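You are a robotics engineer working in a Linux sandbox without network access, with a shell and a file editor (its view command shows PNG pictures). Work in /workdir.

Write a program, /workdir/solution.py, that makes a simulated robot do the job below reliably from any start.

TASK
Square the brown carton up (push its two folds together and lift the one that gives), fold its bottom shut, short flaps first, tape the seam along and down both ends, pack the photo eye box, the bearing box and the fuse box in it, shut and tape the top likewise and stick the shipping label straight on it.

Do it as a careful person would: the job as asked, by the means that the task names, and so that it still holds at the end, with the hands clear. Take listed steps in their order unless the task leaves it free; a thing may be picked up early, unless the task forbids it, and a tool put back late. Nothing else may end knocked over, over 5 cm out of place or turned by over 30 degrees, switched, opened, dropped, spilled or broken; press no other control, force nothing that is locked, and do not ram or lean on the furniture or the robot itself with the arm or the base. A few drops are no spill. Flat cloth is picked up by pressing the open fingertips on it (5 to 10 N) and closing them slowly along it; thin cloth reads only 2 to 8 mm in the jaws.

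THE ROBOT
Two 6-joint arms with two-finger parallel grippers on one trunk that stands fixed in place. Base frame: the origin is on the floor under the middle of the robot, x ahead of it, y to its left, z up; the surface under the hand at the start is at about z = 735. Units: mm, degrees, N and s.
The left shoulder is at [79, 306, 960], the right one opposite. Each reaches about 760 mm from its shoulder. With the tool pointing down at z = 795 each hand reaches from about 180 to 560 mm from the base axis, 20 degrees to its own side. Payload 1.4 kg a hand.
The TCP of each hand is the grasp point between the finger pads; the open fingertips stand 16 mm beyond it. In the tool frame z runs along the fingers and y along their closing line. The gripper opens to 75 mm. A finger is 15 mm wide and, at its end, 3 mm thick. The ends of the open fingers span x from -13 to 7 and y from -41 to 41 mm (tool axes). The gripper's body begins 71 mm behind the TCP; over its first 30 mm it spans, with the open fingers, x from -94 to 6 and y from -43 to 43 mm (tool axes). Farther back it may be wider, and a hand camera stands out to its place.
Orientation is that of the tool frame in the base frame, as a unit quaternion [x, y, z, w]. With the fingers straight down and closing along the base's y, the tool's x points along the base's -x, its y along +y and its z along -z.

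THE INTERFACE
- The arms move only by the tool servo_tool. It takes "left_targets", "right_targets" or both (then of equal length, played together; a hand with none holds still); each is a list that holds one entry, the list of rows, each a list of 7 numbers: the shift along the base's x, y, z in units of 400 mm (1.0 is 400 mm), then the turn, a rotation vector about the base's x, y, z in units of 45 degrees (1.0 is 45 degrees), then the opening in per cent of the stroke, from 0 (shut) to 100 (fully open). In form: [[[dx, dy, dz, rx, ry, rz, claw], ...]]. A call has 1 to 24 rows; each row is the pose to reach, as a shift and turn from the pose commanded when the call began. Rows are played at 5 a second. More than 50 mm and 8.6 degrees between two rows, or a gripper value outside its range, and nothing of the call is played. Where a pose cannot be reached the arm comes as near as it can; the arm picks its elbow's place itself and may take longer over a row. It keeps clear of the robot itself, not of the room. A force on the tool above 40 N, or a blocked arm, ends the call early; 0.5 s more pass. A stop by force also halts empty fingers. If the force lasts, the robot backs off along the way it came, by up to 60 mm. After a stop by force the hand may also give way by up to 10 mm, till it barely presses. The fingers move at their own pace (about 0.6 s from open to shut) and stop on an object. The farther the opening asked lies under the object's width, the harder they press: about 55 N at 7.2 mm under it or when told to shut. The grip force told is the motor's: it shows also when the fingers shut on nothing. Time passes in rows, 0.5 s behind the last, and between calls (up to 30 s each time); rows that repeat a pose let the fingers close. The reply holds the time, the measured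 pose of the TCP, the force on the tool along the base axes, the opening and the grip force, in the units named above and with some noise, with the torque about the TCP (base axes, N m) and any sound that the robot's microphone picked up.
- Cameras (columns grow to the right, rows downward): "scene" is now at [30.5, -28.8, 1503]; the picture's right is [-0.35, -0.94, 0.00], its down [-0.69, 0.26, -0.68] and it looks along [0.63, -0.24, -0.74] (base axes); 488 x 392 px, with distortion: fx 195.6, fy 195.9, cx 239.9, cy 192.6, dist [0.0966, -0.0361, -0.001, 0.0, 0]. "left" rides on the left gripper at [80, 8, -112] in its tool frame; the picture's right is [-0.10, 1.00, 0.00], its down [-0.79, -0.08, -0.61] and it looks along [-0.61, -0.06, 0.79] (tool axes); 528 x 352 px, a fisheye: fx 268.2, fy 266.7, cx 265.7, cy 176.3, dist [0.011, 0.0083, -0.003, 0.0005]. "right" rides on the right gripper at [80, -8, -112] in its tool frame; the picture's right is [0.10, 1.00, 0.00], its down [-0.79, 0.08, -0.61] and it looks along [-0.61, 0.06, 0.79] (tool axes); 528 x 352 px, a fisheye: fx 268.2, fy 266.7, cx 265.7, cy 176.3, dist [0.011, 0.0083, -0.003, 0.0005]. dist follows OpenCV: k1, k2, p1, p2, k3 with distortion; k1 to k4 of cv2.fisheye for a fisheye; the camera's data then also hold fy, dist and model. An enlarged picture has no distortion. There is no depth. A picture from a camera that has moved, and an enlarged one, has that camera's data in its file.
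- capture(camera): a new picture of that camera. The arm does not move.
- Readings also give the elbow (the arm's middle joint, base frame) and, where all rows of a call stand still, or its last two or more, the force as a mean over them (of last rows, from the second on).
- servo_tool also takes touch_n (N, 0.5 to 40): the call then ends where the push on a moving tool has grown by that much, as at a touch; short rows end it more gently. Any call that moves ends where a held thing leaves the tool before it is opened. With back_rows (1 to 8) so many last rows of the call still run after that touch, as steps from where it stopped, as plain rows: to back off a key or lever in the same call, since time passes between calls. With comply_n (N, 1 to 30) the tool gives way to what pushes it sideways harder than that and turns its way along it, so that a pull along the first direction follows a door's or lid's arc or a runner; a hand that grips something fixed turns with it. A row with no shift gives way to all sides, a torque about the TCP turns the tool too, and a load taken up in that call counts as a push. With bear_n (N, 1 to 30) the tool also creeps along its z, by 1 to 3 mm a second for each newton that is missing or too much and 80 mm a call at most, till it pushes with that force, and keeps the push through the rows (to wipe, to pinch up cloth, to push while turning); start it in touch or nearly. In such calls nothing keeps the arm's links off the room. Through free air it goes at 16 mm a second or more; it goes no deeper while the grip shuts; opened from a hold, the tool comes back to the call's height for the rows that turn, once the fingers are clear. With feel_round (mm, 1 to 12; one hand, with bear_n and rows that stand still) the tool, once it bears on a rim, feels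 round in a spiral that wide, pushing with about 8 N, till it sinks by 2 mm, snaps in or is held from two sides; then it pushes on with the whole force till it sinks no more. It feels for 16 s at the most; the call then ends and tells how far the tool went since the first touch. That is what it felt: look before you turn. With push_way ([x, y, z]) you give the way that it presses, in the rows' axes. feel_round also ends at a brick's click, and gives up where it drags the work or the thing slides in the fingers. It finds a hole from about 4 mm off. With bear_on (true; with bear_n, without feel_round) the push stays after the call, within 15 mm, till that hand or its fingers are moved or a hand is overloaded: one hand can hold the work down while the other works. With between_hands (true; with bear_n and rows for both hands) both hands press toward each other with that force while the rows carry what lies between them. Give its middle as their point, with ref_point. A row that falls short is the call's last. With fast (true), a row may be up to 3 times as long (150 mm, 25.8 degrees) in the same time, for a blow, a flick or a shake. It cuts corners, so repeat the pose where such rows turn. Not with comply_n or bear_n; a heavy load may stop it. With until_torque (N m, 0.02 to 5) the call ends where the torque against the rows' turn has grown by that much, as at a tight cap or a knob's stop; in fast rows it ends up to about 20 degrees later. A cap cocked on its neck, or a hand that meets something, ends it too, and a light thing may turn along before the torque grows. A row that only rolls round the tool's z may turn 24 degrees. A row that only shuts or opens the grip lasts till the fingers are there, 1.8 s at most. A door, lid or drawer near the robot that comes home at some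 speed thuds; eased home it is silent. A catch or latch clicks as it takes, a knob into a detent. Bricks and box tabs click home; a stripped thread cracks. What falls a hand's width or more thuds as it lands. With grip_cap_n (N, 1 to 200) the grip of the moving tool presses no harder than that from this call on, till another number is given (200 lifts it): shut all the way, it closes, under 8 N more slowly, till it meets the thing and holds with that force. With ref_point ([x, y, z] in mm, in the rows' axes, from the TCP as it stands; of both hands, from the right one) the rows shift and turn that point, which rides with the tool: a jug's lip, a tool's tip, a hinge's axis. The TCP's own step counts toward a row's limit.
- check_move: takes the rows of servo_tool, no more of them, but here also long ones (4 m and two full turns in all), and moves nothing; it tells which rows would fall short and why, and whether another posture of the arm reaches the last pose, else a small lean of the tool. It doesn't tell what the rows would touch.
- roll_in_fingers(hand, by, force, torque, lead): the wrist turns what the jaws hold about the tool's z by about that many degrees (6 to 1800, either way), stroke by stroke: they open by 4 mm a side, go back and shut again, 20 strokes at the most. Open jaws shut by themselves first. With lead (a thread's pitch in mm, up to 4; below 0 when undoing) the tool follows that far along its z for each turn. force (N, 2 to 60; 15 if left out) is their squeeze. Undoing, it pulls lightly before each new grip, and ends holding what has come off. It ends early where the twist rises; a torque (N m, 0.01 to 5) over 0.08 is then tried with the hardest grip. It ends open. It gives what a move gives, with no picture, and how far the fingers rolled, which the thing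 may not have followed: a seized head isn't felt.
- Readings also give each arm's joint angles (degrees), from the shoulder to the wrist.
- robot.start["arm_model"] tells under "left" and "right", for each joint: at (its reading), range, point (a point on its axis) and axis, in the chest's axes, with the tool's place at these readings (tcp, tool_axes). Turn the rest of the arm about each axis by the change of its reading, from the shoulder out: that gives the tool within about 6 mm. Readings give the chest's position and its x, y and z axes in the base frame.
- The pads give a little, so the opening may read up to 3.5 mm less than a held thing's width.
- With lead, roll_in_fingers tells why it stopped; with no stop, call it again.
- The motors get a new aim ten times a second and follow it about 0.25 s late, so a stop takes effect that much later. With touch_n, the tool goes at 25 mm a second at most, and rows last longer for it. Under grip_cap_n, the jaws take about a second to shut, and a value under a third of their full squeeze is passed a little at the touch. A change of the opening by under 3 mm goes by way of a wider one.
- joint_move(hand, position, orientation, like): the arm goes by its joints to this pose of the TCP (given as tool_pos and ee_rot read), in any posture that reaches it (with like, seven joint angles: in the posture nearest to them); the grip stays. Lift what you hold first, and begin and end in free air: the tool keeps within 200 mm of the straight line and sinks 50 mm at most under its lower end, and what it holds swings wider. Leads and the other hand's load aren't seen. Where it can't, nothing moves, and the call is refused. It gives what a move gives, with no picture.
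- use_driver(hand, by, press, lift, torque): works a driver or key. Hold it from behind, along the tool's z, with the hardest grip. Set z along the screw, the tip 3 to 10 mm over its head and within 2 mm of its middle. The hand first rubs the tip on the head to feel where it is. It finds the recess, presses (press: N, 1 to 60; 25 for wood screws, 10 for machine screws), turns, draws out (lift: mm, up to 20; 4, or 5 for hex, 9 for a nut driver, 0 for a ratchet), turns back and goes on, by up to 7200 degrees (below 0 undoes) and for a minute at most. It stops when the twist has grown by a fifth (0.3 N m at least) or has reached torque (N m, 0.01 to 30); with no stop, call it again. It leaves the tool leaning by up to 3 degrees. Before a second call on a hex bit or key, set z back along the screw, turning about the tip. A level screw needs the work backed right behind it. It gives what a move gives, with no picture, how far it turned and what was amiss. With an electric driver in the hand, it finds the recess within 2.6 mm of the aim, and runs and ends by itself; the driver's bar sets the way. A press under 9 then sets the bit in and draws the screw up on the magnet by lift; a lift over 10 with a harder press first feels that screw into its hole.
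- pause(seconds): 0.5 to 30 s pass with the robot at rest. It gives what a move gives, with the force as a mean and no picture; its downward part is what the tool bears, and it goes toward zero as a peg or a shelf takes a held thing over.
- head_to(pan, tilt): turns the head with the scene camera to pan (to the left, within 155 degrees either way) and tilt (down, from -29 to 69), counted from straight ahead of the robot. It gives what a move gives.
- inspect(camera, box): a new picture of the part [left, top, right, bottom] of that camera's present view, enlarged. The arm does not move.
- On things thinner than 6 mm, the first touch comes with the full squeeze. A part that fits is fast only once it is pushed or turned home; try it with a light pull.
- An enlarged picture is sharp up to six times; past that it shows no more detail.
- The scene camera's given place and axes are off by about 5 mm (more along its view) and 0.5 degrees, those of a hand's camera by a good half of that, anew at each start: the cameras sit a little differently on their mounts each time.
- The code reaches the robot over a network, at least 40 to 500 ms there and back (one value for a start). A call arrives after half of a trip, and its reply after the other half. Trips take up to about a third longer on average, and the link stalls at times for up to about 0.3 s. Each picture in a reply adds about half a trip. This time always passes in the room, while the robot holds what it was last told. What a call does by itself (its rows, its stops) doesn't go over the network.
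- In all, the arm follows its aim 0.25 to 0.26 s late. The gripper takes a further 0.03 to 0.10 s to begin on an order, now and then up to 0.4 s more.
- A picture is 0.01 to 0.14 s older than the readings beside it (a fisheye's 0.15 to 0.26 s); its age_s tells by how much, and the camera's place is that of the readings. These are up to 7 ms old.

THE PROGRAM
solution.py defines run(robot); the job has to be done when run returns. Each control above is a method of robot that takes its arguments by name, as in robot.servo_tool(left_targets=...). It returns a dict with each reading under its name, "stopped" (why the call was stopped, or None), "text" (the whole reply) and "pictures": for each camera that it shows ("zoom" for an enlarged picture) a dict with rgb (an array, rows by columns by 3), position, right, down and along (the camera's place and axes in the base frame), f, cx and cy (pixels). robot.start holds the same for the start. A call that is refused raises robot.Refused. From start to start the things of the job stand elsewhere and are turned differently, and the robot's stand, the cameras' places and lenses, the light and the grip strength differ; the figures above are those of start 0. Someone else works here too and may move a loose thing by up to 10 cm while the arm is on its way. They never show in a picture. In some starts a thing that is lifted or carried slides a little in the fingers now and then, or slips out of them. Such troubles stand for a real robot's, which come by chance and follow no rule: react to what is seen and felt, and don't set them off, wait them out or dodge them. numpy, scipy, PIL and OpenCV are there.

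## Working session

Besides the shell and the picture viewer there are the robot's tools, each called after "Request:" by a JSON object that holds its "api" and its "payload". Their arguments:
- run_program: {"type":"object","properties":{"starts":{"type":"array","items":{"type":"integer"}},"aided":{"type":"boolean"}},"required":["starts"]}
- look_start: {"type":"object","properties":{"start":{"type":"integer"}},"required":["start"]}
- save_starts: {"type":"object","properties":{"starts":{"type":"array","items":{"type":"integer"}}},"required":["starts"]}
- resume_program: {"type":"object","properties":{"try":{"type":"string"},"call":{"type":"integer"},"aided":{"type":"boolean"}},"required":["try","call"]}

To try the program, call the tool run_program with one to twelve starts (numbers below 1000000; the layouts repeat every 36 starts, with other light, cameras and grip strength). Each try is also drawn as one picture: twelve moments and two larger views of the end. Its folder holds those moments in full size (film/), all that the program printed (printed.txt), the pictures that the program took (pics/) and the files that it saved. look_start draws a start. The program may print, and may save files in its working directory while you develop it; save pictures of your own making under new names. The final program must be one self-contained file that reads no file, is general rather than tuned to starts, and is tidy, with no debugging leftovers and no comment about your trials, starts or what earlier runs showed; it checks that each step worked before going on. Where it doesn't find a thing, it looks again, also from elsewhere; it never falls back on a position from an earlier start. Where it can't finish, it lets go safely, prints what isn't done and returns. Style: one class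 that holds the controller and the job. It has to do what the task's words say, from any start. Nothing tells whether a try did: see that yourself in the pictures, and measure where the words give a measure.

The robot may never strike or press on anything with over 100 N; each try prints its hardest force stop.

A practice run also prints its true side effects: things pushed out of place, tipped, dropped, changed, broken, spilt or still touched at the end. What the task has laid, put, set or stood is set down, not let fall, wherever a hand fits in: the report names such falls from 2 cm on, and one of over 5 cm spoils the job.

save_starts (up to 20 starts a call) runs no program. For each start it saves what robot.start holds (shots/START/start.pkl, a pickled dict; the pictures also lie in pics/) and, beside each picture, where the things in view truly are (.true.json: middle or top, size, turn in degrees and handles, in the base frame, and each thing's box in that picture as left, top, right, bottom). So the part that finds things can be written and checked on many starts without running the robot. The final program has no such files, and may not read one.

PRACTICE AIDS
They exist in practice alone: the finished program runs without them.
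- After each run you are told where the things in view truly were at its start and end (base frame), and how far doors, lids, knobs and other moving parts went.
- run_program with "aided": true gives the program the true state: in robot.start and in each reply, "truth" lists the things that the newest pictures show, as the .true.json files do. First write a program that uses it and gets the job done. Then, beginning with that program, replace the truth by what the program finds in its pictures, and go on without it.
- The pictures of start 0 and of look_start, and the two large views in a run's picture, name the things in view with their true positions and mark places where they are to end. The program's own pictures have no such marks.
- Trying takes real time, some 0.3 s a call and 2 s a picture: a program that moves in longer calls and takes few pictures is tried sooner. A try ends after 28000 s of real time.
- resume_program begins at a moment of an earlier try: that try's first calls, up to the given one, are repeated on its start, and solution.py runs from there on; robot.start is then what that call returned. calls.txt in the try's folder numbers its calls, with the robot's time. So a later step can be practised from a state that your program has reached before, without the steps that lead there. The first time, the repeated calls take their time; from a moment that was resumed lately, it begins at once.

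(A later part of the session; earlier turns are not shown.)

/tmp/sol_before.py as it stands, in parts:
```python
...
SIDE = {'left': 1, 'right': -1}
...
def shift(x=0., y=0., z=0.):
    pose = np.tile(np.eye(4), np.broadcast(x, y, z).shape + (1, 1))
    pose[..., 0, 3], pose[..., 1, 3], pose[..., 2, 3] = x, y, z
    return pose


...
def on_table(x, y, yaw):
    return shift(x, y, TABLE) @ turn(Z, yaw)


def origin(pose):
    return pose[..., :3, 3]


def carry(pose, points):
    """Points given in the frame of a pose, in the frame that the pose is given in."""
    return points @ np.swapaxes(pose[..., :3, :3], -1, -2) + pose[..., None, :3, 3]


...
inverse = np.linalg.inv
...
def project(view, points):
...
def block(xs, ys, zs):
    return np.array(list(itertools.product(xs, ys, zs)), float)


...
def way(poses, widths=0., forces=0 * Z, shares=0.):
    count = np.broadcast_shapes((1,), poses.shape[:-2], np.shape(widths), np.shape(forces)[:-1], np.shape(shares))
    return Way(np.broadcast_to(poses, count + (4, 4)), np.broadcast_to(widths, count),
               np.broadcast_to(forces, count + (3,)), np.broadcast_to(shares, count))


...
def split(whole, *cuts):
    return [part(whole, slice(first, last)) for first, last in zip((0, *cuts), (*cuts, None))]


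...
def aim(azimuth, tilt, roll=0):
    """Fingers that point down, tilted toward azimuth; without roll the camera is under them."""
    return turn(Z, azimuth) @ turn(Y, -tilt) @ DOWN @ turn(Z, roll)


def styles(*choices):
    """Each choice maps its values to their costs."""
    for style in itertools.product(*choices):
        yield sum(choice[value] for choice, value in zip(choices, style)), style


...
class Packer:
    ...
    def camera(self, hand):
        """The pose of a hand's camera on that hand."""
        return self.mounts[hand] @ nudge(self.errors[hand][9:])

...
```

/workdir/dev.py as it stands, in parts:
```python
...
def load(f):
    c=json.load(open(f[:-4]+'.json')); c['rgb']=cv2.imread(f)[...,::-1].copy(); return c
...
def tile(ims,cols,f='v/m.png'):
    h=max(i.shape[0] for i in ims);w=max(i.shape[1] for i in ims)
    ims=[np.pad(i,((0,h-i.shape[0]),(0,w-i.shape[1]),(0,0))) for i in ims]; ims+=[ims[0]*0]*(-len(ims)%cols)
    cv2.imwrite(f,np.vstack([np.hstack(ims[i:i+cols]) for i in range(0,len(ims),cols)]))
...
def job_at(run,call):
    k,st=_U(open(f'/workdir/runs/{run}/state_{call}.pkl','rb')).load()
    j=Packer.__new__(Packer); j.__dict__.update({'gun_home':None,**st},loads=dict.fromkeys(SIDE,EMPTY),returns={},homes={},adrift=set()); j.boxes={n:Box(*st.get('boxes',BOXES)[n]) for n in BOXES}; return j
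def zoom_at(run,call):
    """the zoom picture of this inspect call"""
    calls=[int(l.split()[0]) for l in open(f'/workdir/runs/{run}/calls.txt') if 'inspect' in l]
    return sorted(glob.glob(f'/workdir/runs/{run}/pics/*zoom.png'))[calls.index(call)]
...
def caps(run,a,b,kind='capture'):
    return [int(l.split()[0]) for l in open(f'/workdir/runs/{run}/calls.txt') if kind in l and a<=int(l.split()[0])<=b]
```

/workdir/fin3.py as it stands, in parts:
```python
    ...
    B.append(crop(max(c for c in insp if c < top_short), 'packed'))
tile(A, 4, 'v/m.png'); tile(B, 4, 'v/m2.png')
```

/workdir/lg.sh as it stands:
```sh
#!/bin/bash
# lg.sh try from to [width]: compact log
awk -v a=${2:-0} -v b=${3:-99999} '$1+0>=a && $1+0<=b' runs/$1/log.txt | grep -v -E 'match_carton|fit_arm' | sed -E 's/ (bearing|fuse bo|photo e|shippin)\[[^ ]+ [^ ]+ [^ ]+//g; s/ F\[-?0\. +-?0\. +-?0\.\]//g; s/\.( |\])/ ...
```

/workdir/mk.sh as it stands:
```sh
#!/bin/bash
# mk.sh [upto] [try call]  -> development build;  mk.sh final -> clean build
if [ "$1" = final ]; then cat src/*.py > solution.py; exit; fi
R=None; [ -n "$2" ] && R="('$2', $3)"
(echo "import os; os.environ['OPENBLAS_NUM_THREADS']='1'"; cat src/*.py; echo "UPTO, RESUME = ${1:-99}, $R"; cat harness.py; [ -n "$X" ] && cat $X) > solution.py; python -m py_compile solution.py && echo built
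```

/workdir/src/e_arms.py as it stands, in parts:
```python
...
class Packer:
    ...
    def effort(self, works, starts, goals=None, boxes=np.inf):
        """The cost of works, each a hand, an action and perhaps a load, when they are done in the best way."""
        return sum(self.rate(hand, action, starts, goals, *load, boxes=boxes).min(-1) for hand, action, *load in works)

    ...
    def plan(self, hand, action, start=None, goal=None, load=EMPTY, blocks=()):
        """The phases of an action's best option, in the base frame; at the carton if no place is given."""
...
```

```bash
cd /workdir && ./mk.sh final && cat > fin5.py <<'EOF'
from dev import *
run=sys.argv[1]
for name,out,size in (('far','v/m.png',None),('near','v/m2.png',None),('inside','v/m3.png',(396,264))):
    ims=[]
    for d in sorted(glob.glob(f'runs/{run}_start*')):
        im=cv2.imread(f'{d}/{name}.png')
        if im is None: print('none',d,name); continue
        if size: im=cv2.resize(im,size)
        cv2.putText(im,d[-4:]+' '+name,(5,18),0,.6,(0,0,255),2); ims.append(im)
    tile(ims,4,out)
EOF
python fin5.py 056; for d in runs/056_start*; do echo "== $d $(cat $d/printed.txt | head -3)"; grep -E "let_go|STOP|REFUSED|far look" $d/log.txt | cut -c1-140; done
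```

```text
== runs/056_start2020 
 167  430   39 STOP servo_tool stopped in row 15 (left hand): the held thing left the tool; the commanded pose is now the [28, 45, 0, 66, 54
 500 1330  107 STOP servo_tool stopped in row 22 (left hand): the held thing left the tool; the commanded pose is now the [38, 63, 0, 48, 53
 505 1339  107 STOP servo_tool stopped in row 16 (left hand): the held thing left the tool; the commanded pose is now the [37, 63, 0, 48, 53
 508 1343  107 STOP servo_tool stopped in row 5 (left hand): the held thing left the tool; the commanded pose is now the  [37, 63, 0, 48, 53
 511 1347  108 STOP servo_tool stopped in row 3 (right hand): the held thing left the tool; the commanded pose is now the [37, 64, 0, 48, 53
 594 1578  116 let_go RuntimeError: the seam is not taped in one piece
 711 1901  128 far look 0.45 left [-20.   57.9  42.6  46.7 -21.2 104.3]
== runs/056_start2021 
 128  295   31 STOP servo_tool stopped in row 20 (left hand): the held thing left the tool; the commanded pose is now the [39, 28, 0, 92, 44
 133  305   31 STOP servo_tool stopped in row 19 (right hand): the held thing left the tool; the commanded pose is now th [39, 29, 0, 93, 43
 258  634   71 STOP servo_tool stopped in row 8 (left hand): the held thing left the tool; the commanded pose is now the  [26, 16, 0, 115, 4
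 260  636   71 let_go RuntimeError: stopped in row 8 (left hand): the held thing left the tool; the commanded pose is now the measured one
 350  824   79 STOP servo_tool stopped in row 20 (left hand): the held thing left the tool; the commanded pose is now the [32, 36, 0, 96, 35
 353  827   79 STOP servo_tool stopped in row 1 (left hand): the held thing left the tool; the commanded pose is now the  [32, 36, 0, 96, 35
 464 1104   90 far look 0.99 left [-17.   55.9  85.1 -23.1 -71.7 104.3]
== runs/056_start2022 
 101  176   22 let_go RuntimeError: the fuse box is not in the fingers
 182  394   49 STOP servo_tool stopped in row 20 (left hand): the held thing left the tool; the commanded pose is now the [26, 37, 0, 78, 46
 416  954   97 STOP servo_tool stopped in row 20 (left hand): the held thing left the tool; the commanded pose is now the [27, 52, 0, 68, 46
 527 1234  110 far look 0.70 right [  8.6  58.   53.1  49.2  30.2 -97.2]
== runs/056_start2023 
 409  987  102 STOP servo_tool stopped in row 20 (left hand): the held thing left the tool; the commanded pose is now the [24, 34, 0, 101, 3
 528 1296  117 far look 0.92 left [-17.   55.9  85.1 -23.1 -71.7 104.3]
== runs/056_start2024 
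 318  909   80 let_go RuntimeError: the hand did not get round the photo eye box
 403 1129   95 STOP servo_tool stopped in row 20 (left hand): the held thing left the tool; the commanded pose is now the [28, 36, 0, 98, 39
 521 1489  111 far look 0.68 left [-17.   55.9  85.1 -23.1 -71.7 104.3]
== runs/056_start2025 
 101  182   24 let_go RuntimeError: the fuse box is not in the fingers
 341  857   87 STOP servo_tool stopped in row 20 (left hand): the held thing left the tool; the commanded pose is now the [31, 36, 0, 96, 36
 342  858   87 STOP joint_move stopped (left hand): the held thing left the tool; the commanded pose is now the measured  [31, 36, 0, 96, 36
 346  867   87 STOP servo_tool stopped in row 20 (right hand): the held thing left the tool; the commanded pose is now th [31, 37, 0, 97, 36
 468 1182  100 far look 1.02 left [-17.   55.9  85.1 -23.1 -71.7 104.3]
== runs/056_start2026 
 318  816   86 STOP servo_tool stopped in row 20 (left hand): the held thing left the tool; the commanded pose is now the [29, 38, 0, 94, 40
 439 1127  101 far look 0.80 left [-25.   60.4  65.2  -8.2 -62.5  96.4]
== runs/056_start2027 
 170  417   46 STOP servo_tool stopped in row 20 (left hand): the held thing left the tool; the commanded pose is now the [38, 30, 0, 90, 43
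 367  945   89 STOP servo_tool stopped in row 20 (left hand): the held thing left the tool; the commanded pose is now the [35, 27, 0, 112, 2
 370  948   89 STOP servo_tool stopped in row 1 (left hand): the held thing left the tool; the commanded pose is now the  [35, 27, 0, 112, 2
 375  958   89 STOP servo_tool stopped in row 19 (right hand): the held thing left the tool; the commanded pose is now th [35, 28, 0, 112, 2
 500 1289  102 far look 0.82 left [-25.   60.4  65.2  -8.2 -62.5  96.4]
== runs/056_start2028 
 291  744   82 let_go RuntimeError: the photo eye box is not in the fingers
 382  971   99 STOP servo_tool stopped in row 20 (left hand): the held thing left the tool; the commanded pose is now the [33, 46, 0, 80, 30
 383  972   99 STOP joint_move stopped (left hand): the held thing left the tool; the commanded pose is now the measured  [32, 46, 0, 81, 30
 387  980   99 STOP servo_tool stopped in row 16 (left hand): the held thing left the tool; the commanded pose is now the [32, 46, 0, 81, 30
 390  984   99 STOP servo_tool stopped in row 7 (right hand): the held thing left the tool; the commanded pose is now the [32, 46, 0, 81, 30
 498 1273  111 far look 1.14 left [-17.   55.9  85.1 -23.1 -71.7 104.3]
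== runs/056_start2029 
 348  908   82 STOP servo_tool stopped in row 20 (left hand): the held thing left the tool; the commanded pose is now the [40, 46, 0, 79, 40
 353  916   82 STOP servo_tool stopped in row 13 (left hand): the held thing left the tool; the commanded pose is now the [40, 46, 0, 80, 40
 356  919   82 STOP servo_tool stopped in row 1 (left hand): the held thing left the tool; the commanded pose is now the  [40, 46, 0, 80, 40
 357  920   82 STOP joint_move stopped (left hand): the held thing left the tool; the commanded pose is now the measured  [40, 46, 0, 80, 40
 469 1221   94 far look 1.19 left [-25.2  58.4  54.1  42.1 -48.5  86.8]
== runs/056_start2030 
 297  792   66 STOP servo_tool stopped in row 20 (left hand): the held thing left the tool; the commanded pose is now the [28, 38, 0, 94, 36
 404 1092   77 far look 1.11 left [-17.   55.9  85.1 -23.1 -71.7 104.3]
== runs/056_start2031 
 154  374   37 STOP servo_tool stopped in row 20 (left hand): the held thing left the tool; the commanded pose is now the [44, 39, 0, 76, 50
 159  385   37 STOP servo_tool stopped in row 20 (right hand): the held thing left the tool; the commanded pose is now th [44, 39, 0, 76, 49
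 350  901   83 STOP servo_tool stopped in row 20 (left hand): the held thing left the tool; the commanded pose is now the [34, 33, 0, 104, 3
 351  902   83 STOP joint_move stopped (left hand): the held thing left the tool; the commanded pose is now the measured  [34, 33, 0, 104, 3
 459 1203   94 far look 0.56 left [-17.   55.9  85.1 -23.1 -71.7 104.3]
```

View /workdir/v/m.png

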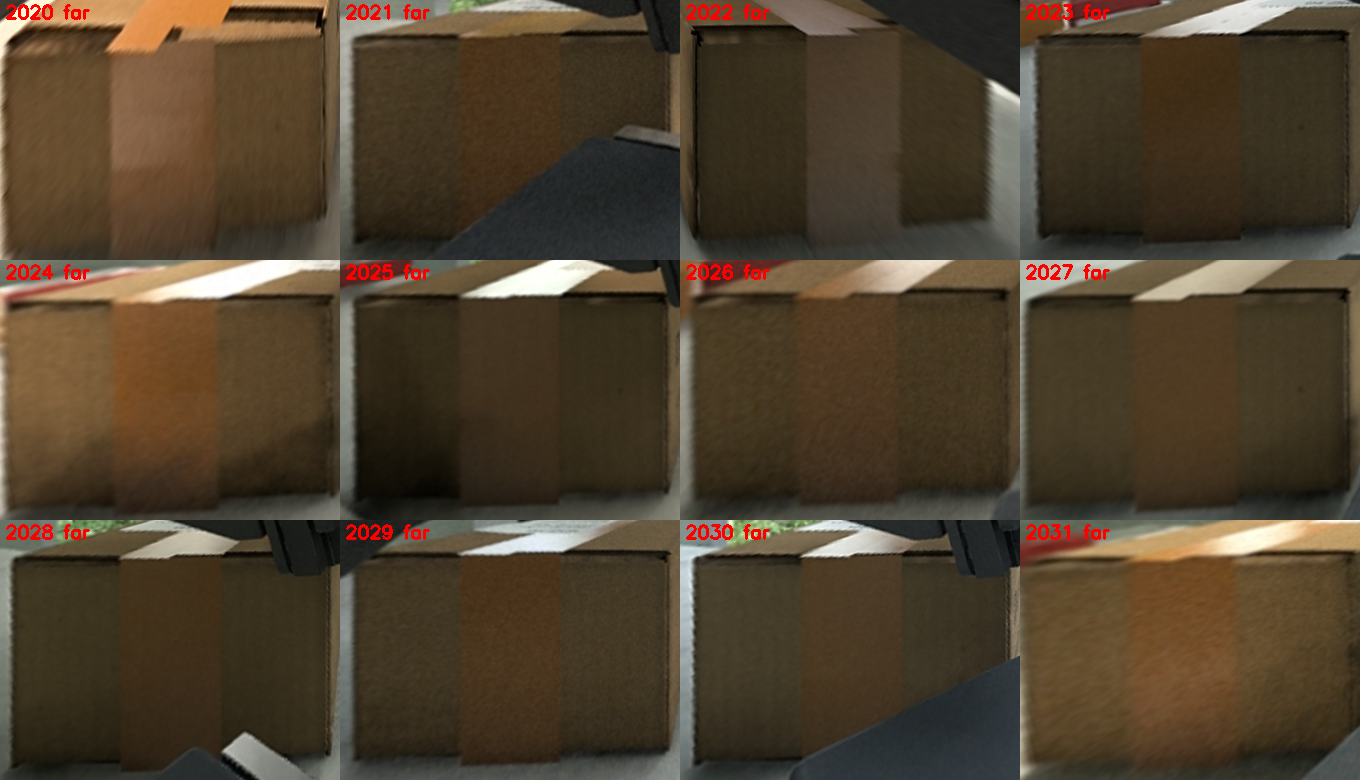

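View /workdir/v/m2.png

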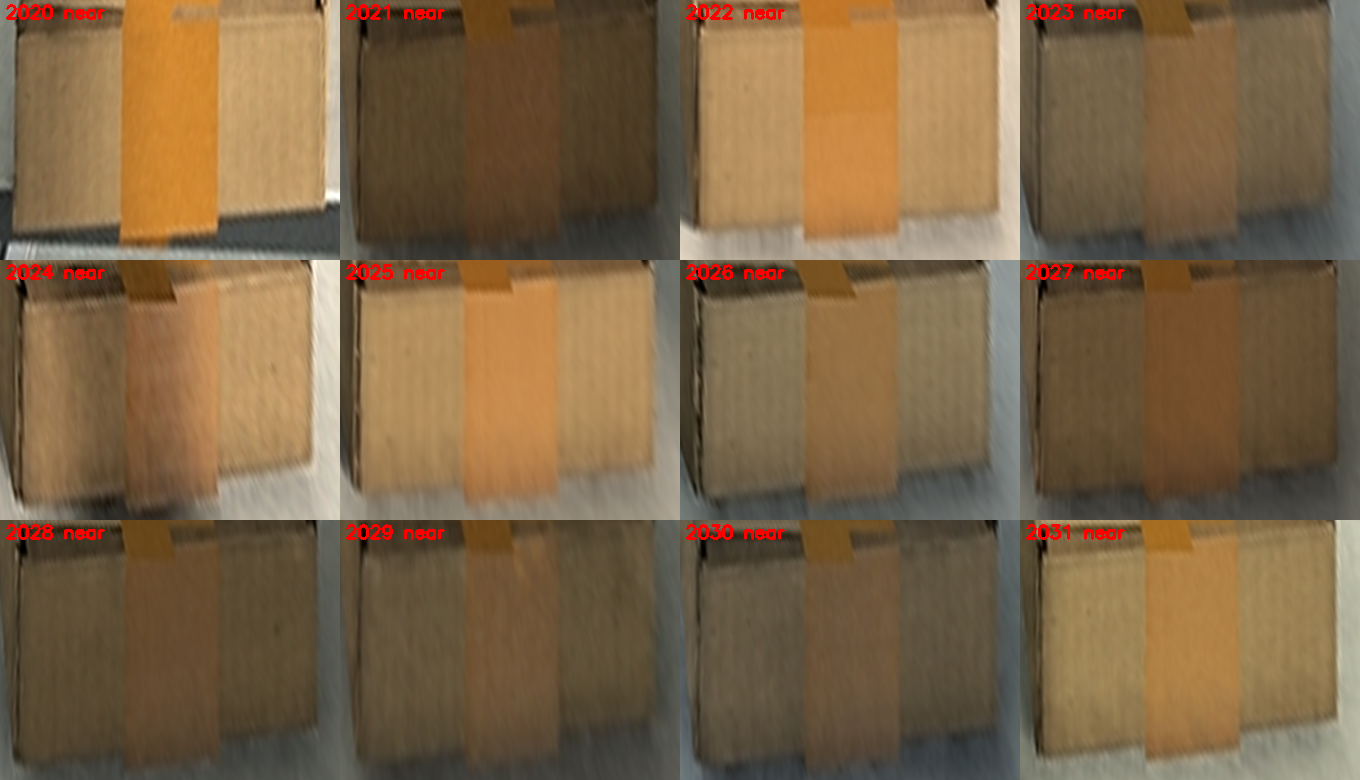

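View /workdir/v/m3.png

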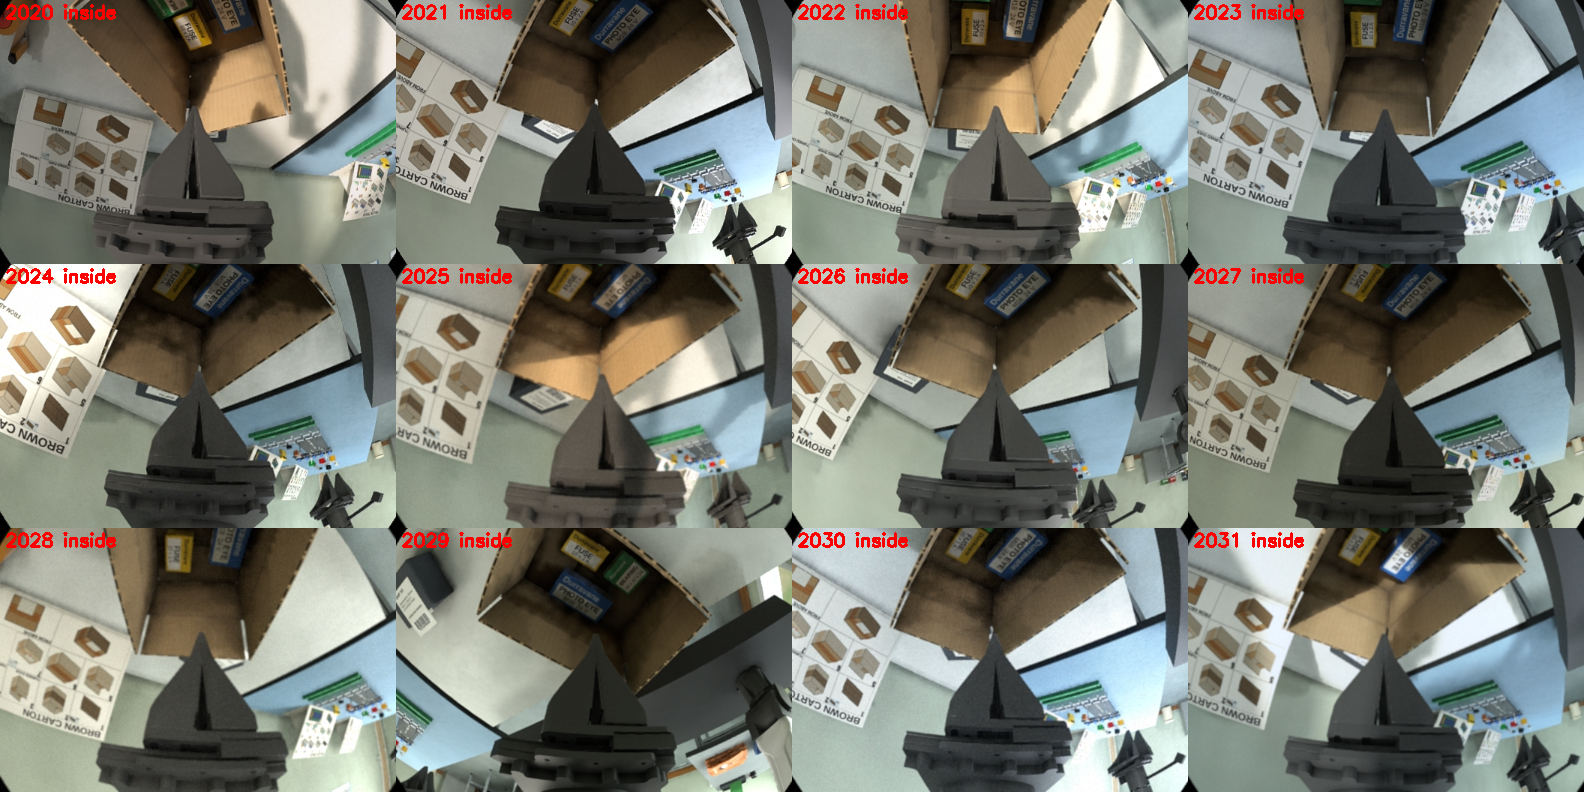

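```bash
cd /workdir && ./lg.sh 056_start2020 515 665 175; python - <<'EOF'
from dev import *
r='056_start2020'
ims=[cv2.resize(cv2.imread(f'runs/{r}/far_raw.png'),None,fx=1.5,fy=1.5,interpolation=cv2.INTER_CUBIC)]
cs=caps(r,560,800,'inspect'); print(cs)
for c in (min(c for c in cs if c>=588), cs[-1]):
    ims.append(cv2.resize(cv2.imread(zoom_at(r,c)),None,fx=1.4,fy=1.4,interpolation=cv2.INTER_CUBIC))
tile(ims,2,'v/m4.png')
EOF
```

```text
 516 1361 108 l [453 -37 891] e[1 -0 -3] w75 | r [427 -309 891] e[0 -0 -3] w75
 519 1369 108 measure: 0 [473.6 -172.6 -96.2] brown c[403, -168, 787]y84t90 lbf=90 ltf=92 lw=87
 519 1369 108 ==== 13 fold the long flaps and tape the seam of the top
 520 1369 108 measure: 0 [473.8 -172.4 83.7] brown c[403, -168, 787]y84t90 lbf=90 ltf=92 lw=87
 522 1373 108 refind: tape gun [493.8 -563.5 23.3] true ([505.0, -564.0, 764.0], 23.0, 0)
 522 1373 108 gun grip [-37.3 -18 -16.9] tilt 21 cost 0.1
 522 1373 108 gun grip [-37.3 -18 -16.9] tilt 21 cost 0.1
 522 1373 110 haul [473.8 -172.4 83.7] -> [450.4 -177.1 -3 ]
 522 1373 110 drag right carton [473.8 -172.4 83.7] -> [450.4 -177.1 -3 ]
 525 1387 110 r [398 -164 881] e[1 -0 3] w30
 526 1390 110 r [398 -164 881] e[0 -1 1] w3
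 527 1395 110 r [454 -100 881] e[5 -5 0] F[1 -0 0] w3
 528 1397 110 r [454 -100 881] e[2 -1 0] w30
 529 1398 110 r [454 -100 941] e[-0 -0 -5] w30
 531 1403 110 measure: 0 [455 -183.3 -2.3] Bw=93 bbf=90 brown c[462, -107, 787]y-2t90 lbf=90 ltf=92 lw=87 rtf=92
 531 1403 112 haul [455 -183.3 -2.3] -> [453.5 -172.2 -2.3]
 531 1403 112 squeeze half 78 [455 -183.3 -2.3] -> [453.5 -172.2 -2.3]
 534 1415 112 l [459 -87 789] e[-3 2 0] w48 | r [451 -280 789] e[2 -2 2] w48
 535 1418 112 l [458 -104 789] e[-3 0 2] F[-0 -7 0] w48 | r [452 -263 789] e[-1 -1 -2] F[0 7 0] w48
 536 1422 112 l [457 -93 789] e[-0 -2 2] F[-0 -7 0] w48 | r [450 -252 789] e[0 -4 -2] F[0 7 0] w48
 537 1425 112 l [459 -44 859] e[-1 -1 -3] w48 | r [448 -301 859] e[-2 1 -2] w48
 540 1433 113 measure: 0 [456.3 -174.5 -2.8] Bw=93 bbf=90 brown c[464, -98, 787]y-2t90 lbf=90 ltf=92 lw=87
 543 1444 115 l [461 -86 895] e[1 1 3] w0 | r [452 -263 895] e[-2 -0 0] w0
 545 1451 115 l [457 -153 846] e[4 -3 1] F[-0 -0 -7] w0 | r [455 -196 846] e[-2 -2 -4] F[0 0 -7] w0
 548 1470 115 l [411 -177 844] e[-2 10 -0] F[0 0 -15] w41
 549 1472 115 r [453 -252 923] e[0 1 -3] w0
 549 1472 115 gun grip [-37.3 -18 -16.9] tilt 21 cost 0.1
 551 1477 115 r [467 -595 847] e[-1 2 4] w52
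 553 1478 115 confirm: [-0.4 -2.4 -0.3]
 554 1482 115 r [467 -596 747] e[1 0 6] w52
 555 1483 115 r [467 -596 747] e[1 0 6] w52
 556 1484 115 r [466 -596 742] e[1 0 5] w52
 556 1484 115 trim: [-1.1 -0.1 -5.2] left [0.3 0.3 -0 ]
 557 1486 115 r [466 -596 742] e[0 0 3] w22
 559 1490 115 r [467 -596 847] e[0 0 -1] w22
 559 1490 115 plan right cost 15.7 option 0
 562 1502 115 r [585 -164 973] e[1 -1 5] w22
 564 1503 115 gun_seat: True [0.5 0 2.8 0 -2 0 ]
 564 1503 115 plan right cost 33.2 option 0
 565 1505 115 r [585 -159 973] e[-0 -1 -3] w22
 565 1505 115 trim: [0 0 0] left [-2.3 1.5 -3.1]
 566 1508 115 heard rip, snap, rip
 566 1508 115 r [568 -158 1013] e[1 1 -1] F[-6 0 0] w22 | l [411 -177 844] e[1 13 -0] F[5 -0 -15] w41
 567 1508 115 roll: roller [122 0 96] e[6 3 -1] turn [1 -1 0] Bw=93 bbf=90 brown c[464, -98, 787]y-2t90 btf=90 fbf=90 ftf=90 lbf=90 ltf=92 lw=87 GUN [([600.0, -180.0, 974.0], 
 568 1512 115 r [524 -156 1037] e[-0 1 0] F[-0 0 -1] w22 | l [411 -177 844] e[-2 10 0] F[0 -0 -15] w41
 568 1512 115 roll: roller [97 0 123] e[-4 2 -0] turn [0 1 -0] 
 569 1515 115 heard rip, rip
 569 1515 115 r [504 -155 1039] e[4 1 -0] F[-0 0 -9] w22 | l [411 -177 844] e[-2 10 -0] F[0 -0 -15] w41
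 569 1515 115 roll: roller [58 0 123] e[11 2 1] turn [0 -2 0] 
 571 1522 115 l [459 -118 844] e[0 2 1] F[0 0 -14] w0
 572 1528 115 heard rip, rip, rip, rip
 573 1531 115 r [218 -141 990] e[0 0 1] w22 | l [459 -118 844] e[-0 1 1] F[0 0 -14] w0
 573 1531 115 roll: roller [-131 -0 109] e[-1 1 -0] turn [0 1 -0] 
 574 1534 115 heard rip
 574 1534 115 r [221 -142 961] e[-1 -1 -0] F[5 -0 -0] w22 | l [459 -118 844] e[-12 -0 0] F[-4 0 -14] w0
 575 1534 115 roll: roller [-125 -0 82] e[-5 -1 -3] turn [0 2 -0] bbf=90 brown c[464, -98, 787]y-2t90 btf=90 fbf=90 ftf=90 lbf=90 ltf=92 lw=87 rtf=92 rw=87 GUN [([270.0, -167.
 576 1536 115 heard rip, snap, rip
 576 1536 115 r [221 -142 938] e[-1 1 -1] F[5 -0 -1] w22 | l [459 -118 844] e[-12 -0 0] F[-4 0 -14] w0
 576 1536 115 roll: roller [-125 -0 59] e[-5 0 -4] turn [0 2 -0] 
 577 1538 115 heard snap
 577 1538 115 r [242 -143 952] e[-2 0 -0] F[2 -0 -1] w22 | l [459 -118 844] e[-11 -0 0] F[-2 0 -14] w0
 577 1538 115 roll: roller [-125 0 59] e[-6 1 -2] turn [0 1 -0] 
 578 1542 115 r [220 -141 1025] e[0 0 2] w22 | l [462 -65 914] e[-0 -0 -4] w0
 583 1559 115 r [467 -596 845] e[-1 -1 4] w22
 585 1560 115 gun_seat: True [0.5 0 2.8 0 -2 0 ]
 587 1564 115 r [467 -596 843] e[-3 -2 -4] w22
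 588 1565 115 r [467 -596 843] e[-3 -2 -4] w22
 589 1566 115 r [469 -594 843] e[-2 -2 -2] w22
 589 1566 115 trim: [2.2 1.8 0 ] left [0.3 0.2 -3.8]
 590 1570 115 r [469 -594 743] e[-5 -3 2] F[0 0 -2] w22
 591 1572 115 r [469 -594 743] e[-1 -1 3] w52
 592 1574 115 r [469 -594 843] e[-0 0 -4] w52
 594 1578 116 measure: 0 [457 -174.8 -2.6] Bw=93 bbf=90 brown c[464, -98, 787]y-2t90 btf=90 ftf=90 lbf=90 ltf=92 lw=87
 594 1578 116 let_go RuntimeError: the seam is not taped in one piece
 595 1580 116 l [320 483 1044] e[-0 -1 0] w12
 596 1583 116 r [286 -518 1048] e[-2 1 1] w64
 598 1586 116 ==== 13 fold the long flaps and tape the seam of the top
 599 1586 116 measure: 4 [456.8 -174.7 -2.6] Bw=93 bbf=90 brown c[464, -98, 787]y-2t90 btf=90 ftf=90 lbf=90 ltf=92 lw=87
 601 1590 116 refind: tape gun [498.8 -561.9 22.7] true ([510.0, -562.0, 764.0], 23.0, 0)
 601 1590 116 gun grip [-37.3 -18 -16.9] tilt 21 cost 0.2
 601 1590 116 gun grip [-37.3 -18 -16.9] tilt 21 cost 0.2
 601 1590 118 haul [456.8 -174.7 -2.6] -> [446.1 -161.3 -0.4]
 601 1590 118 squeeze half 78 [456.8 -174.7 -2.6] -> [446.1 -161.3 -0.4]
 604 1602 118 l [461 -78 789] e[-0 2 1] w48 | r [453 -271 789] e[3 -4 4] w48
 605 1605 118 l [460 -95 789] e[-0 -0 2] F[-0 -7 0] w48 | r [453 -254 789] e[3 -1 4] F[0 7 0] w48
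 606 1609 118 l [447 -82 789] e[3 -3 2] F[-0 -7 0] w48 | r [446 -241 789] e[4 -4 5] F[0 7 0] w48
 607 1612 118 l [447 -33 859] e[0 -1 -5] w48 | r [445 -290 859] e[-0 2 -1] w48
 610 1620 118 measure: 0 [448.8 -165 -0.7] Bw=93 bbf=90 brown c[453, -88, 787]y0t90 btf=90 lbf=90 ltf=92 lw=87
 613 1634 120 l [404 -169 844] e[-14 27 0] F[0 0 -15] w41
 613 1634 120 gun grip [-37.3 -18 -16.9] tilt 21 cost 0.2
 615 1639 120 r [471 -593 847] e[-1 -0 2] w52
 617 1640 120 confirm: [1 -1.6 -0.1]
 618 1644 120 r [472 -593 747] e[1 -2 4] w52
 619 1646 120 r [472 -593 747] e[0 -0 -1] w22
 621 1650 120 r [472 -593 847] e[-1 1 -4] w22
 621 1650 120 plan right cost 23.7 option 0
 624 1661 120 r [577 -150 973] e[-2 -1 9] w22
 626 1662 120 gun_seat: True [0 0 0 0 0 0]
 626 1662 120 plan right cost 21.2 option 0
 627 1664 121 r [577 -149 972] e[-1 -1 8] w22
 628 1666 121 r [575 -150 965] e[0 -2 7] w22
 628 1666 121 trim: [-1.4 -1 -7.2] left [-1 -1.1 -0.1]
 629 1669 121 heard rip, snap, rip, rip
 629 1669 121 r [558 -150 1005] e[2 1 -4] F[-6 0 0] w22 | l [404 -169 844] e[-11 29 0] F[5 -0 -15] w41
 630 1669 121 roll: roller [121 -1 89] e[8 1 -3] turn [0 -2 0] Bw=92 bbf=90 brown c[453, -88, 787]y0t90 btf=90 fbf=90 ftf=90 lbf=90 ltf=92 lw=88 GUN [([591.0, -167.0, 971.0], 
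 631 1673 121 r [516 -148 1037] e[-1 1 -4] F[-0 0 -1] w22 | l [404 -169 844] e[-14 26 0] F[0 -0 -15] w41
 631 1673 121 roll: roller [97 0 123] e[-8 2 -6] turn [0 2 -0] 
 632 1676 121 heard rip, rip
 632 1676 121 r [495 -148 1039] e[0 1 -5] F[-0 0 -9] w22 | l [404 -169 844] e[-13 26 0] F[0 -0 -15] w41
 632 1676 121 roll: roller [58 0 123] e[2 -1 -4] turn [-1 -0 0] 
 634 1682 121 l [450 -108 844] e[-2 2 1] F[0 0 -14] w0
 635 1688 121 heard rip, rip, rip, rip
 636 1691 121 heard rip
 636 1691 121 r [210 -144 990] e[1 1 0] w22 | l [450 -108 844] e[-2 2 1] F[0 0 -14] w0
 636 1691 121 roll: roller [-131 -0 109] e[-0 0 -0] turn [-0 1 -0] 
 637 1694 121 heard rip
 637 1694 121 r [208 -144 957] e[0 0 -0] F[5 -0 -0] w22 | l [450 -108 844] e[-5 0 1] F[-4 0 -14] w0
 638 1694 121 roll: roller [-125 0 82] e[-0 -0 -1] turn [-0 0 0] Bw=92 bbf=90 brown c[453, -89, 787]y0t90 btf=90 fbf=90 ftf=90 lbf=90 ltf=92 lw=88 rw=88 GUN [([255.0, -164.0, 
 639 1696 121 heard rip
 639 1696 121 r [208 -144 934] e[1 -0 -2] F[5 -0 -1] w22 | l [450 -108 844] e[-5 0 1] F[-4 0 -14] w0
 639 1696 121 roll: roller [-125 0 59] e[-1 -1 -3] turn [-0 1 -0] 
 640 1698 121 heard snap
 640 1698 121 r [234 -145 952] e[0 -1 -1] F[2 -0 -1] w22 | l [450 -108 844] e[-4 0 1] F[-2 0 -14] w0
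 640 1698 121 roll: roller [-125 0 59] e[-1 -1 -2] turn [-0 0 -0] 
 641 1702 121 r [212 -144 1025] e[-1 0 2] w22 | l [450 -55 914] e[0 -1 -2] w0
 646 1720 121 r [472 -593 847] e[-1 -0 5] w22
 648 1722 121 gun_seat: True [0 0 0 0 0 0]
 650 1726 121 r [472 -593 847] e[-3 0 0] w22
 651 1728 121 r [472 -593 847] e[-3 0 0] w22
 651 1728 121 trim: [0 0 0] left [-2.8 0.5 0.1]
 652 1731 121 r [472 -593 747] e[-2 -3 2] F[0 0 -2] w22
 653 1733 121 r [472 -593 747] e[0 -4 4] w52
 654 1735 121 r [472 -593 847] e[-6 1 -7] w52
 656 1739 121 measure: 0 [448.9 -165.5 -0.7] Bw=92 bbf=90 brown c[453, -89, 787]y0t90 btf=90 ftf=90 lbf=90 ltf=92 lw=88
 656 1739 121 tape_cover: 1.0
 656 1739 121 ==== 14 put the tape gun back
 658 1742 121 refind: tape gun [498.2 -564.9 22.6] true ([509.0, -565.0, 764.0], 23.0, 0)
 661 1751 121 r [401 -626 796] e[-1 -0 2] w52
 663 1753 121 confirm: [1.9 0.4 0.1]
 663 1753 121 drag right tape gun [498.2 -564.9 22.6] -> [611.1 -615.2 23 ]
 665 1761 122 r [401 -626 751] e[0 -1 3] w52
[567, 575, 594, 599, 601, 610, 630, 638, 656, 658, 672, 673, 675, 676, 686, 704, 705, 710, 711, 719]
```

View /workdir/v/m4.png

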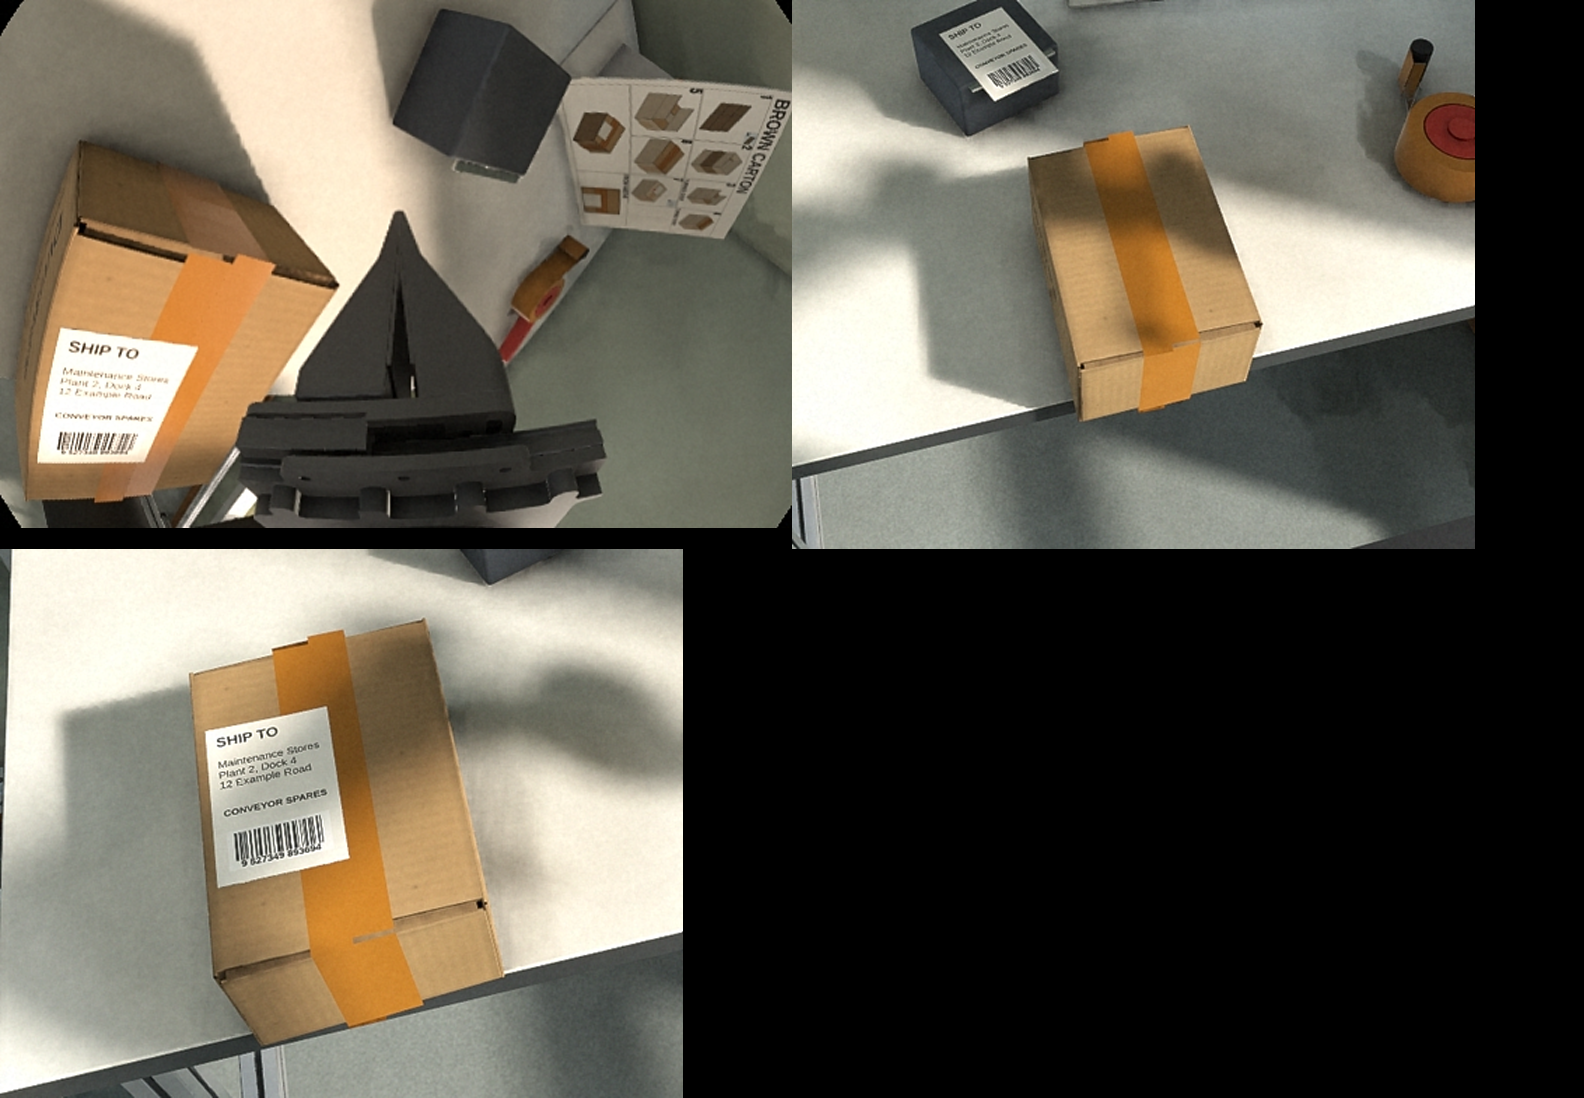

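```bash
cd /workdir && ./lg.sh 056_start2021 246 290 165; echo; ./lg.sh 056_start2024 306 340 150 | head -30; echo; ./lg.sh 056_start2028 282 300 150; for d in runs/056_start*; do echo $d $(grep -c "==== 14" $d/log.txt) $(grep -E "tape_cover|label_on_top" $d/log.txt | tail -4 | cut -c16- | tr '\n' ' '); done
```

```text
 247 611 62 measure: 0 [343.5 -56.4 11.4] Bw=92 brown c[328, 20, 787]y11t90
 248 611 71 measure: 0 [343.8 -56.3 11.4] Bw=92 brown c[328, 20, 787]y11t90
 249 611 71 refind: photo eye box [314 143.7 24.1] true ([316.0, 145.0, 754.0], -156.0, 0)
 250 611 71 refind: fuse box [332.5 260.5 105.5] true ([335.0, 261.0, 748.0], 106.0, 0)
 251 611 71 refind: bearing box [424.3 181.4 20.4] true ([427.0, 182.0, 750.0], 109.0, 0)
 253 625 71 l [329 150 837] e[0 -1 2] w70
 255 626 71 confirm: [0.2 0.2 -0.1]
 256 628 71 l [329 150 757] e[1 -2 2] w70
 257 631 71 l [329 150 757] e[-0 -2 0] w48
 258 634 71 STOP servo_tool stopped in row 8 (left hand): the held thing left the tool; the commanded pose is now the [26, 16, 0, 115, 44, 95, 50] [-42, 0, 0, 101, 6
 260 636 71 let_go RuntimeError: stopped in row 8 (left hand): the held thing left the tool; the commanded pose is now the measured one
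 261 638 71 l [330 149 898] e[-1 1 -3] w12
 262 640 71 r [291 -510 1041] e[-1 1 -1] w60
 264 644 71 ==== 9 pack the photo eye box
 265 644 72 measure: 0 [343.8 -56.3 11.3] Bw=92 brown c[328, 20, 787]y11t90
 268 652 72 r [344 -56 965] e[0 -1 -0] w0
 271 658 72 seen_inside: False
 277 662 72 refind: photo eye box [351.7 151.4 28.3] true ([354.0, 152.0, 754.0], -152.0, 0)
 278 662 72 refind: fuse box [332.3 260.6 105.5] true ([335.0, 261.0, 748.0], 106.0, 0)
 279 662 72 refind: bearing box [424.6 181.4 20.9] true ([428.0, 182.0, 750.0], 110.0, 0)
 281 668 73 l [366 159 837] e[1 -1 3] w70
 283 669 73 confirm: [0.1 0.7 -0.2]
 284 671 73 l [366 159 757] e[2 -2 2] w70
 285 674 73 l [366 159 757] e[0 -0 -0] w48
 286 677 73 l [366 159 837] e[-2 1 -3] w48
 288 684 73 l [353 -23 824] e[1 2 2] w48
 289 685 73 l [353 -23 824] e[1 2 2] w48
 289 685 73 trim: [0 0 0] left [0.5 1.6 1.9]
 290 688 73 l [353 -23 769] e[-1 -2 2] F[0 0 -2] w48

 306 878 73 l [317 49 789] e[1 0 1] F[2 -7 0] w48 | r [357 -104 789] e[1 -5 -1] F[-2 7 0] w48
 307 882 73 l [304 97 859] e[-1 1 -1] w48 | r [369 -152 859] e[-1 1 -1] w48
 309 888 73 measure: 0 [339.1 -32.5 14.4] brown c[371, -109, 787]y-165t90
 310 888 80 measure: 0 [338.8 -32.4 14.4] brown c[371, -109, 787]y-165t90
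 311 888 80 refind: bearing box [399.4 248.6 56.9] true ([407.0, 243.0, 750.0], 147.0, 0)
 312 888 80 refind: fuse box [573.8 253.6 -52.2] true ([582.0, 249.0, 748.0], -52.0, 0)
 313 888 80 refind: photo eye box [242 274.8 -56.1] true ([251.0, 269.0, 754.0], -56.0, 0)
 315 904 80 l [251 262 837] e[2 0 1] w70
 317 906 80 confirm: [1.1 -2.7 0 ]
 318 909 80 l [250 260 757] e[2 -0 19] w70
 318 909 80 let_go RuntimeError: the hand did not get round the photo eye box
 319 912 80 l [252 260 836] e[0 1 -1] w75
 320 914 80 r [284 -512 1045] e[-1 0 1] w60
 322 921 81 ==== 9 pack the photo eye box
 323 921 81 measure: 0 [339 -32.4 14.4] brown c[371, -109, 787]y-165t90
 324 921 81 refind: bearing box [399.4 248.6 57 ] true ([407.0, 243.0, 750.0], 147.0, 0)
 325 921 81 refind: fuse box [573.8 253.6 -52.2] true ([582.0, 249.0, 748.0], -52.0, 0)
 326 921 81 refind: photo eye box [237.5 223.9 -56.1] true ([246.0, 219.0, 754.0], -56.0, 0)
 327 921 89 measure: 0 [338.9 -32.4 14.4] brown c[371, -109, 787]y-165t90
 328 921 89 refind: bearing box [399.4 248.6 56.9] true ([407.0, 243.0, 750.0], 147.0, 0)
 329 921 89 refind: fuse box [573.8 253.6 -52 ] true ([582.0, 249.0, 748.0], -52.0, 0)
 330 921 89 refind: photo eye box [237.5 223.9 -56 ] true ([246.0, 219.0, 754.0], -56.0, 0)
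 332 942 89 l [246 211 837] e[2 -1 2] w70
 334 944 89 confirm: [1.6 -1.8 -0.3]
 335 947 89 l [246 209 757] e[3 -0 2] w70
 336 951 89 l [246 209 757] e[2 -0 1] w48
 337 953 89 l [246 209 837] e[-0 1 -2] w48
 340 964 89 l [347 2 824] e[1 1 1] w48

 282 722 82 refind: photo eye box [372.5 95.3 -20 ] true ([376.0, 95.0, 754.0], 160.0, 0)
 283 722 82 refind: bearing box [534 192.8 22.4] true ([537.0, 193.0, 750.0], 23.0, 0)
 284 722 82 refind: fuse box [583.1 239.8 91.8] true ([587.0, 240.0, 748.0], -88.0, 0)
 287 736 82 r [357 101 837] e[0 -1 2] w70
 289 737 82 confirm: [-0.6 0.7 0.2]
 290 740 82 r [357 101 757] e[1 1 3] w70
 291 744 82 r [357 101 757] e[-0 1 -0] w0
 291 744 82 let_go RuntimeError: the photo eye box is not in the fingers
 292 746 82 l [318 481 1043] e[-0 -1 1] w75
 293 749 82 r [357 102 817] e[-1 -1 -4] w12
 296 760 82 ==== 9 pack the photo eye box
 297 760 82 measure: 0 [417.8 -105.6 27.9] brown c[461, -170, 787]y-152t90 rbf=90 rw=88
 298 760 82 refind: photo eye box [456.7 62.2 -20 ] true ([460.0, 63.0, 754.0], 160.0, 0)
 299 760 83 refind: bearing box [534 192.8 22.4] true ([537.0, 193.0, 750.0], 23.0, 0)
 300 760 83 refind: fuse box [583.1 239.8 91.8] true ([587.0, 240.0, 748.0], -88.0, 0)
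runs/056_start2020 1 label_on_top: None label_on_top: [ 0.3 32.8 -0.6] label_on_top: [ 0.1 32.7 -0.6] label_on_top: [ 0.1 32.8 -0.6]
runs/056_start2021 1 label_on_top: None label_on_top: [ -0.4 -32.1 -0.4] label_on_top: [ -0.5 -32.3 -0.5] label_on_top: [ -0.5 -32.3 -0.4]
runs/056_start2022 1 label_on_top: None label_on_top: [ 1.3 31.2 0.7] label_on_top: [ 1.3 31.1 0.7] label_on_top: [ 1.3 31.1 0.7]
runs/056_start2023 1 label_on_top: None label_on_top: [-0.5 30.8 0.2] label_on_top: [-0.9 31. 0.1] label_on_top: [-0.4 30.9 0.1]
runs/056_start2024 1 label_on_top: None label_on_top: [-1.1 32.6 -0.4] label_on_top: [-1.1 32.6 -0.4] label_on_top: [-1.2 32.6 -0.4]
runs/056_start2025 1 label_on_top: None label_on_top: [-0.8 33.3 0.8] label_on_top: [-0.8 33.3 0.9] label_on_top: [-0.7 33.3 0.8]
runs/056_start2026 1 label_on_top: None label_on_top: [-0.5 31.2 0.7] label_on_top: [-0.5 31.2 0.7] label_on_top: [-0.4 31.5 0.4]
runs/056_start2027 1 label_on_top: None label_on_top: [-1.5 31.1 0.2] label_on_top: [-1.5 31.2 0.3] label_on_top: [-1.4 31.1 0.3]
runs/056_start2028 1 label_on_top: None label_on_top: [ -0.8 -29.5 0.2] label_on_top: [ -0.8 -29.5 0.2] label_on_top: [ -0.8 -29.5 0.1]
runs/056_start2029 1 label_on_top: None label_on_top: [ 1.1 -32.1 0.9] label_on_top: [ 1. -32.1 0.9] label_on_top: [ -0.7 -31.8 0.5]
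runs/056_start2030 1 label_on_top: None label_on_top: [ -2.3 -32.2 -0.1] label_on_top: [ -2.3 -32.5 -0.3] label_on_top: [ -2.3 -32.5 -0.2]
runs/056_start2031 1 label_on_top: None label_on_top: [-0.9 30.9 1.3] label_on_top: [-1. 31.1 1.2] label_on_top: [-0.9 30.9 1.4]
```

```bash
cd /workdir && cat > t_in.py <<'EOF'
from dev import *
def cover(j, hand, pose, r):
    view = load(f'runs/{r}/pics/000_{hand}.png'); view['pose'] = pose @ j.camera(hand)
    F = on_table(*j.places['carton']); local = block(range(-90, 91, 5), range(-65, 66, 5), [35]); px = project(view, carry(F, local))
    ok = (px > 0).all(1) & (px < (528, 352)).all(1)
    cam = carry(inverse(F), origin(view['pose'])[None])[0]; t = (180 - 35) / (cam[2] - 35); at = local + t * (cam - local)
    ok &= (abs(at[:, :2]) < (110, 75)).all(1)
    ok &= ~((px[:, 1] > 135) & (abs(px[:, 0] - 265) < (px[:, 1] - 135) * .6 + 5))
    return ok.mean()
def states(run):
    for d in sorted(glob.glob(f'runs/{run}_start*')):
        for l in open(d + '/log.txt'):
            if '==== 10' in l or '==== 12' in l: yield d[5:], int(l.split()[0])
az = dict.fromkeys(range(0, 360, 30), 0)
for name, st, z in (('old', styles(az, {0: 0, 20: 1}), 230), ('new', styles(az, {0: 0, 20: 0}, {90: 0, -90: 0}), 230), ('new2', styles(az, {0: 0, 15: 0, 28: 2}, {90: 0, -90: 0}), 230)):
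    above = [(c, [way(shift(z=z) @ aim(*s))]) for c, s in st]; out = []
    for r, c in [*states('056'), *states('054')]:
        j = job_at(r, c); j.doubt = 3.
        hand = min(SIDE, key=lambda h: j.effort([(h, above)], j.places['carton']))
        out.append((j.effort([(hand, above)], j.places['carton']), cover(j, hand, j.plan(hand, above)[0].poses[0], r)))
    out = np.array(out); print(name, len(out), 'cost', np.percentile(out[:, 0], (50, 90, 100)), 'cover %', 100 * np.percentile(out[:, 1], (0, 10, 50)))
EOF
python t_in.py
```

```text
old 49 cost [1.  1.  1.2] cover % [55.1 57.  60.8]
new 49 cost [0. 0. 0.] cover % [88.5 92.5 97.2]
new2 49 cost [0. 0. 0.] cover % [90.5 94.8 99. ]
```

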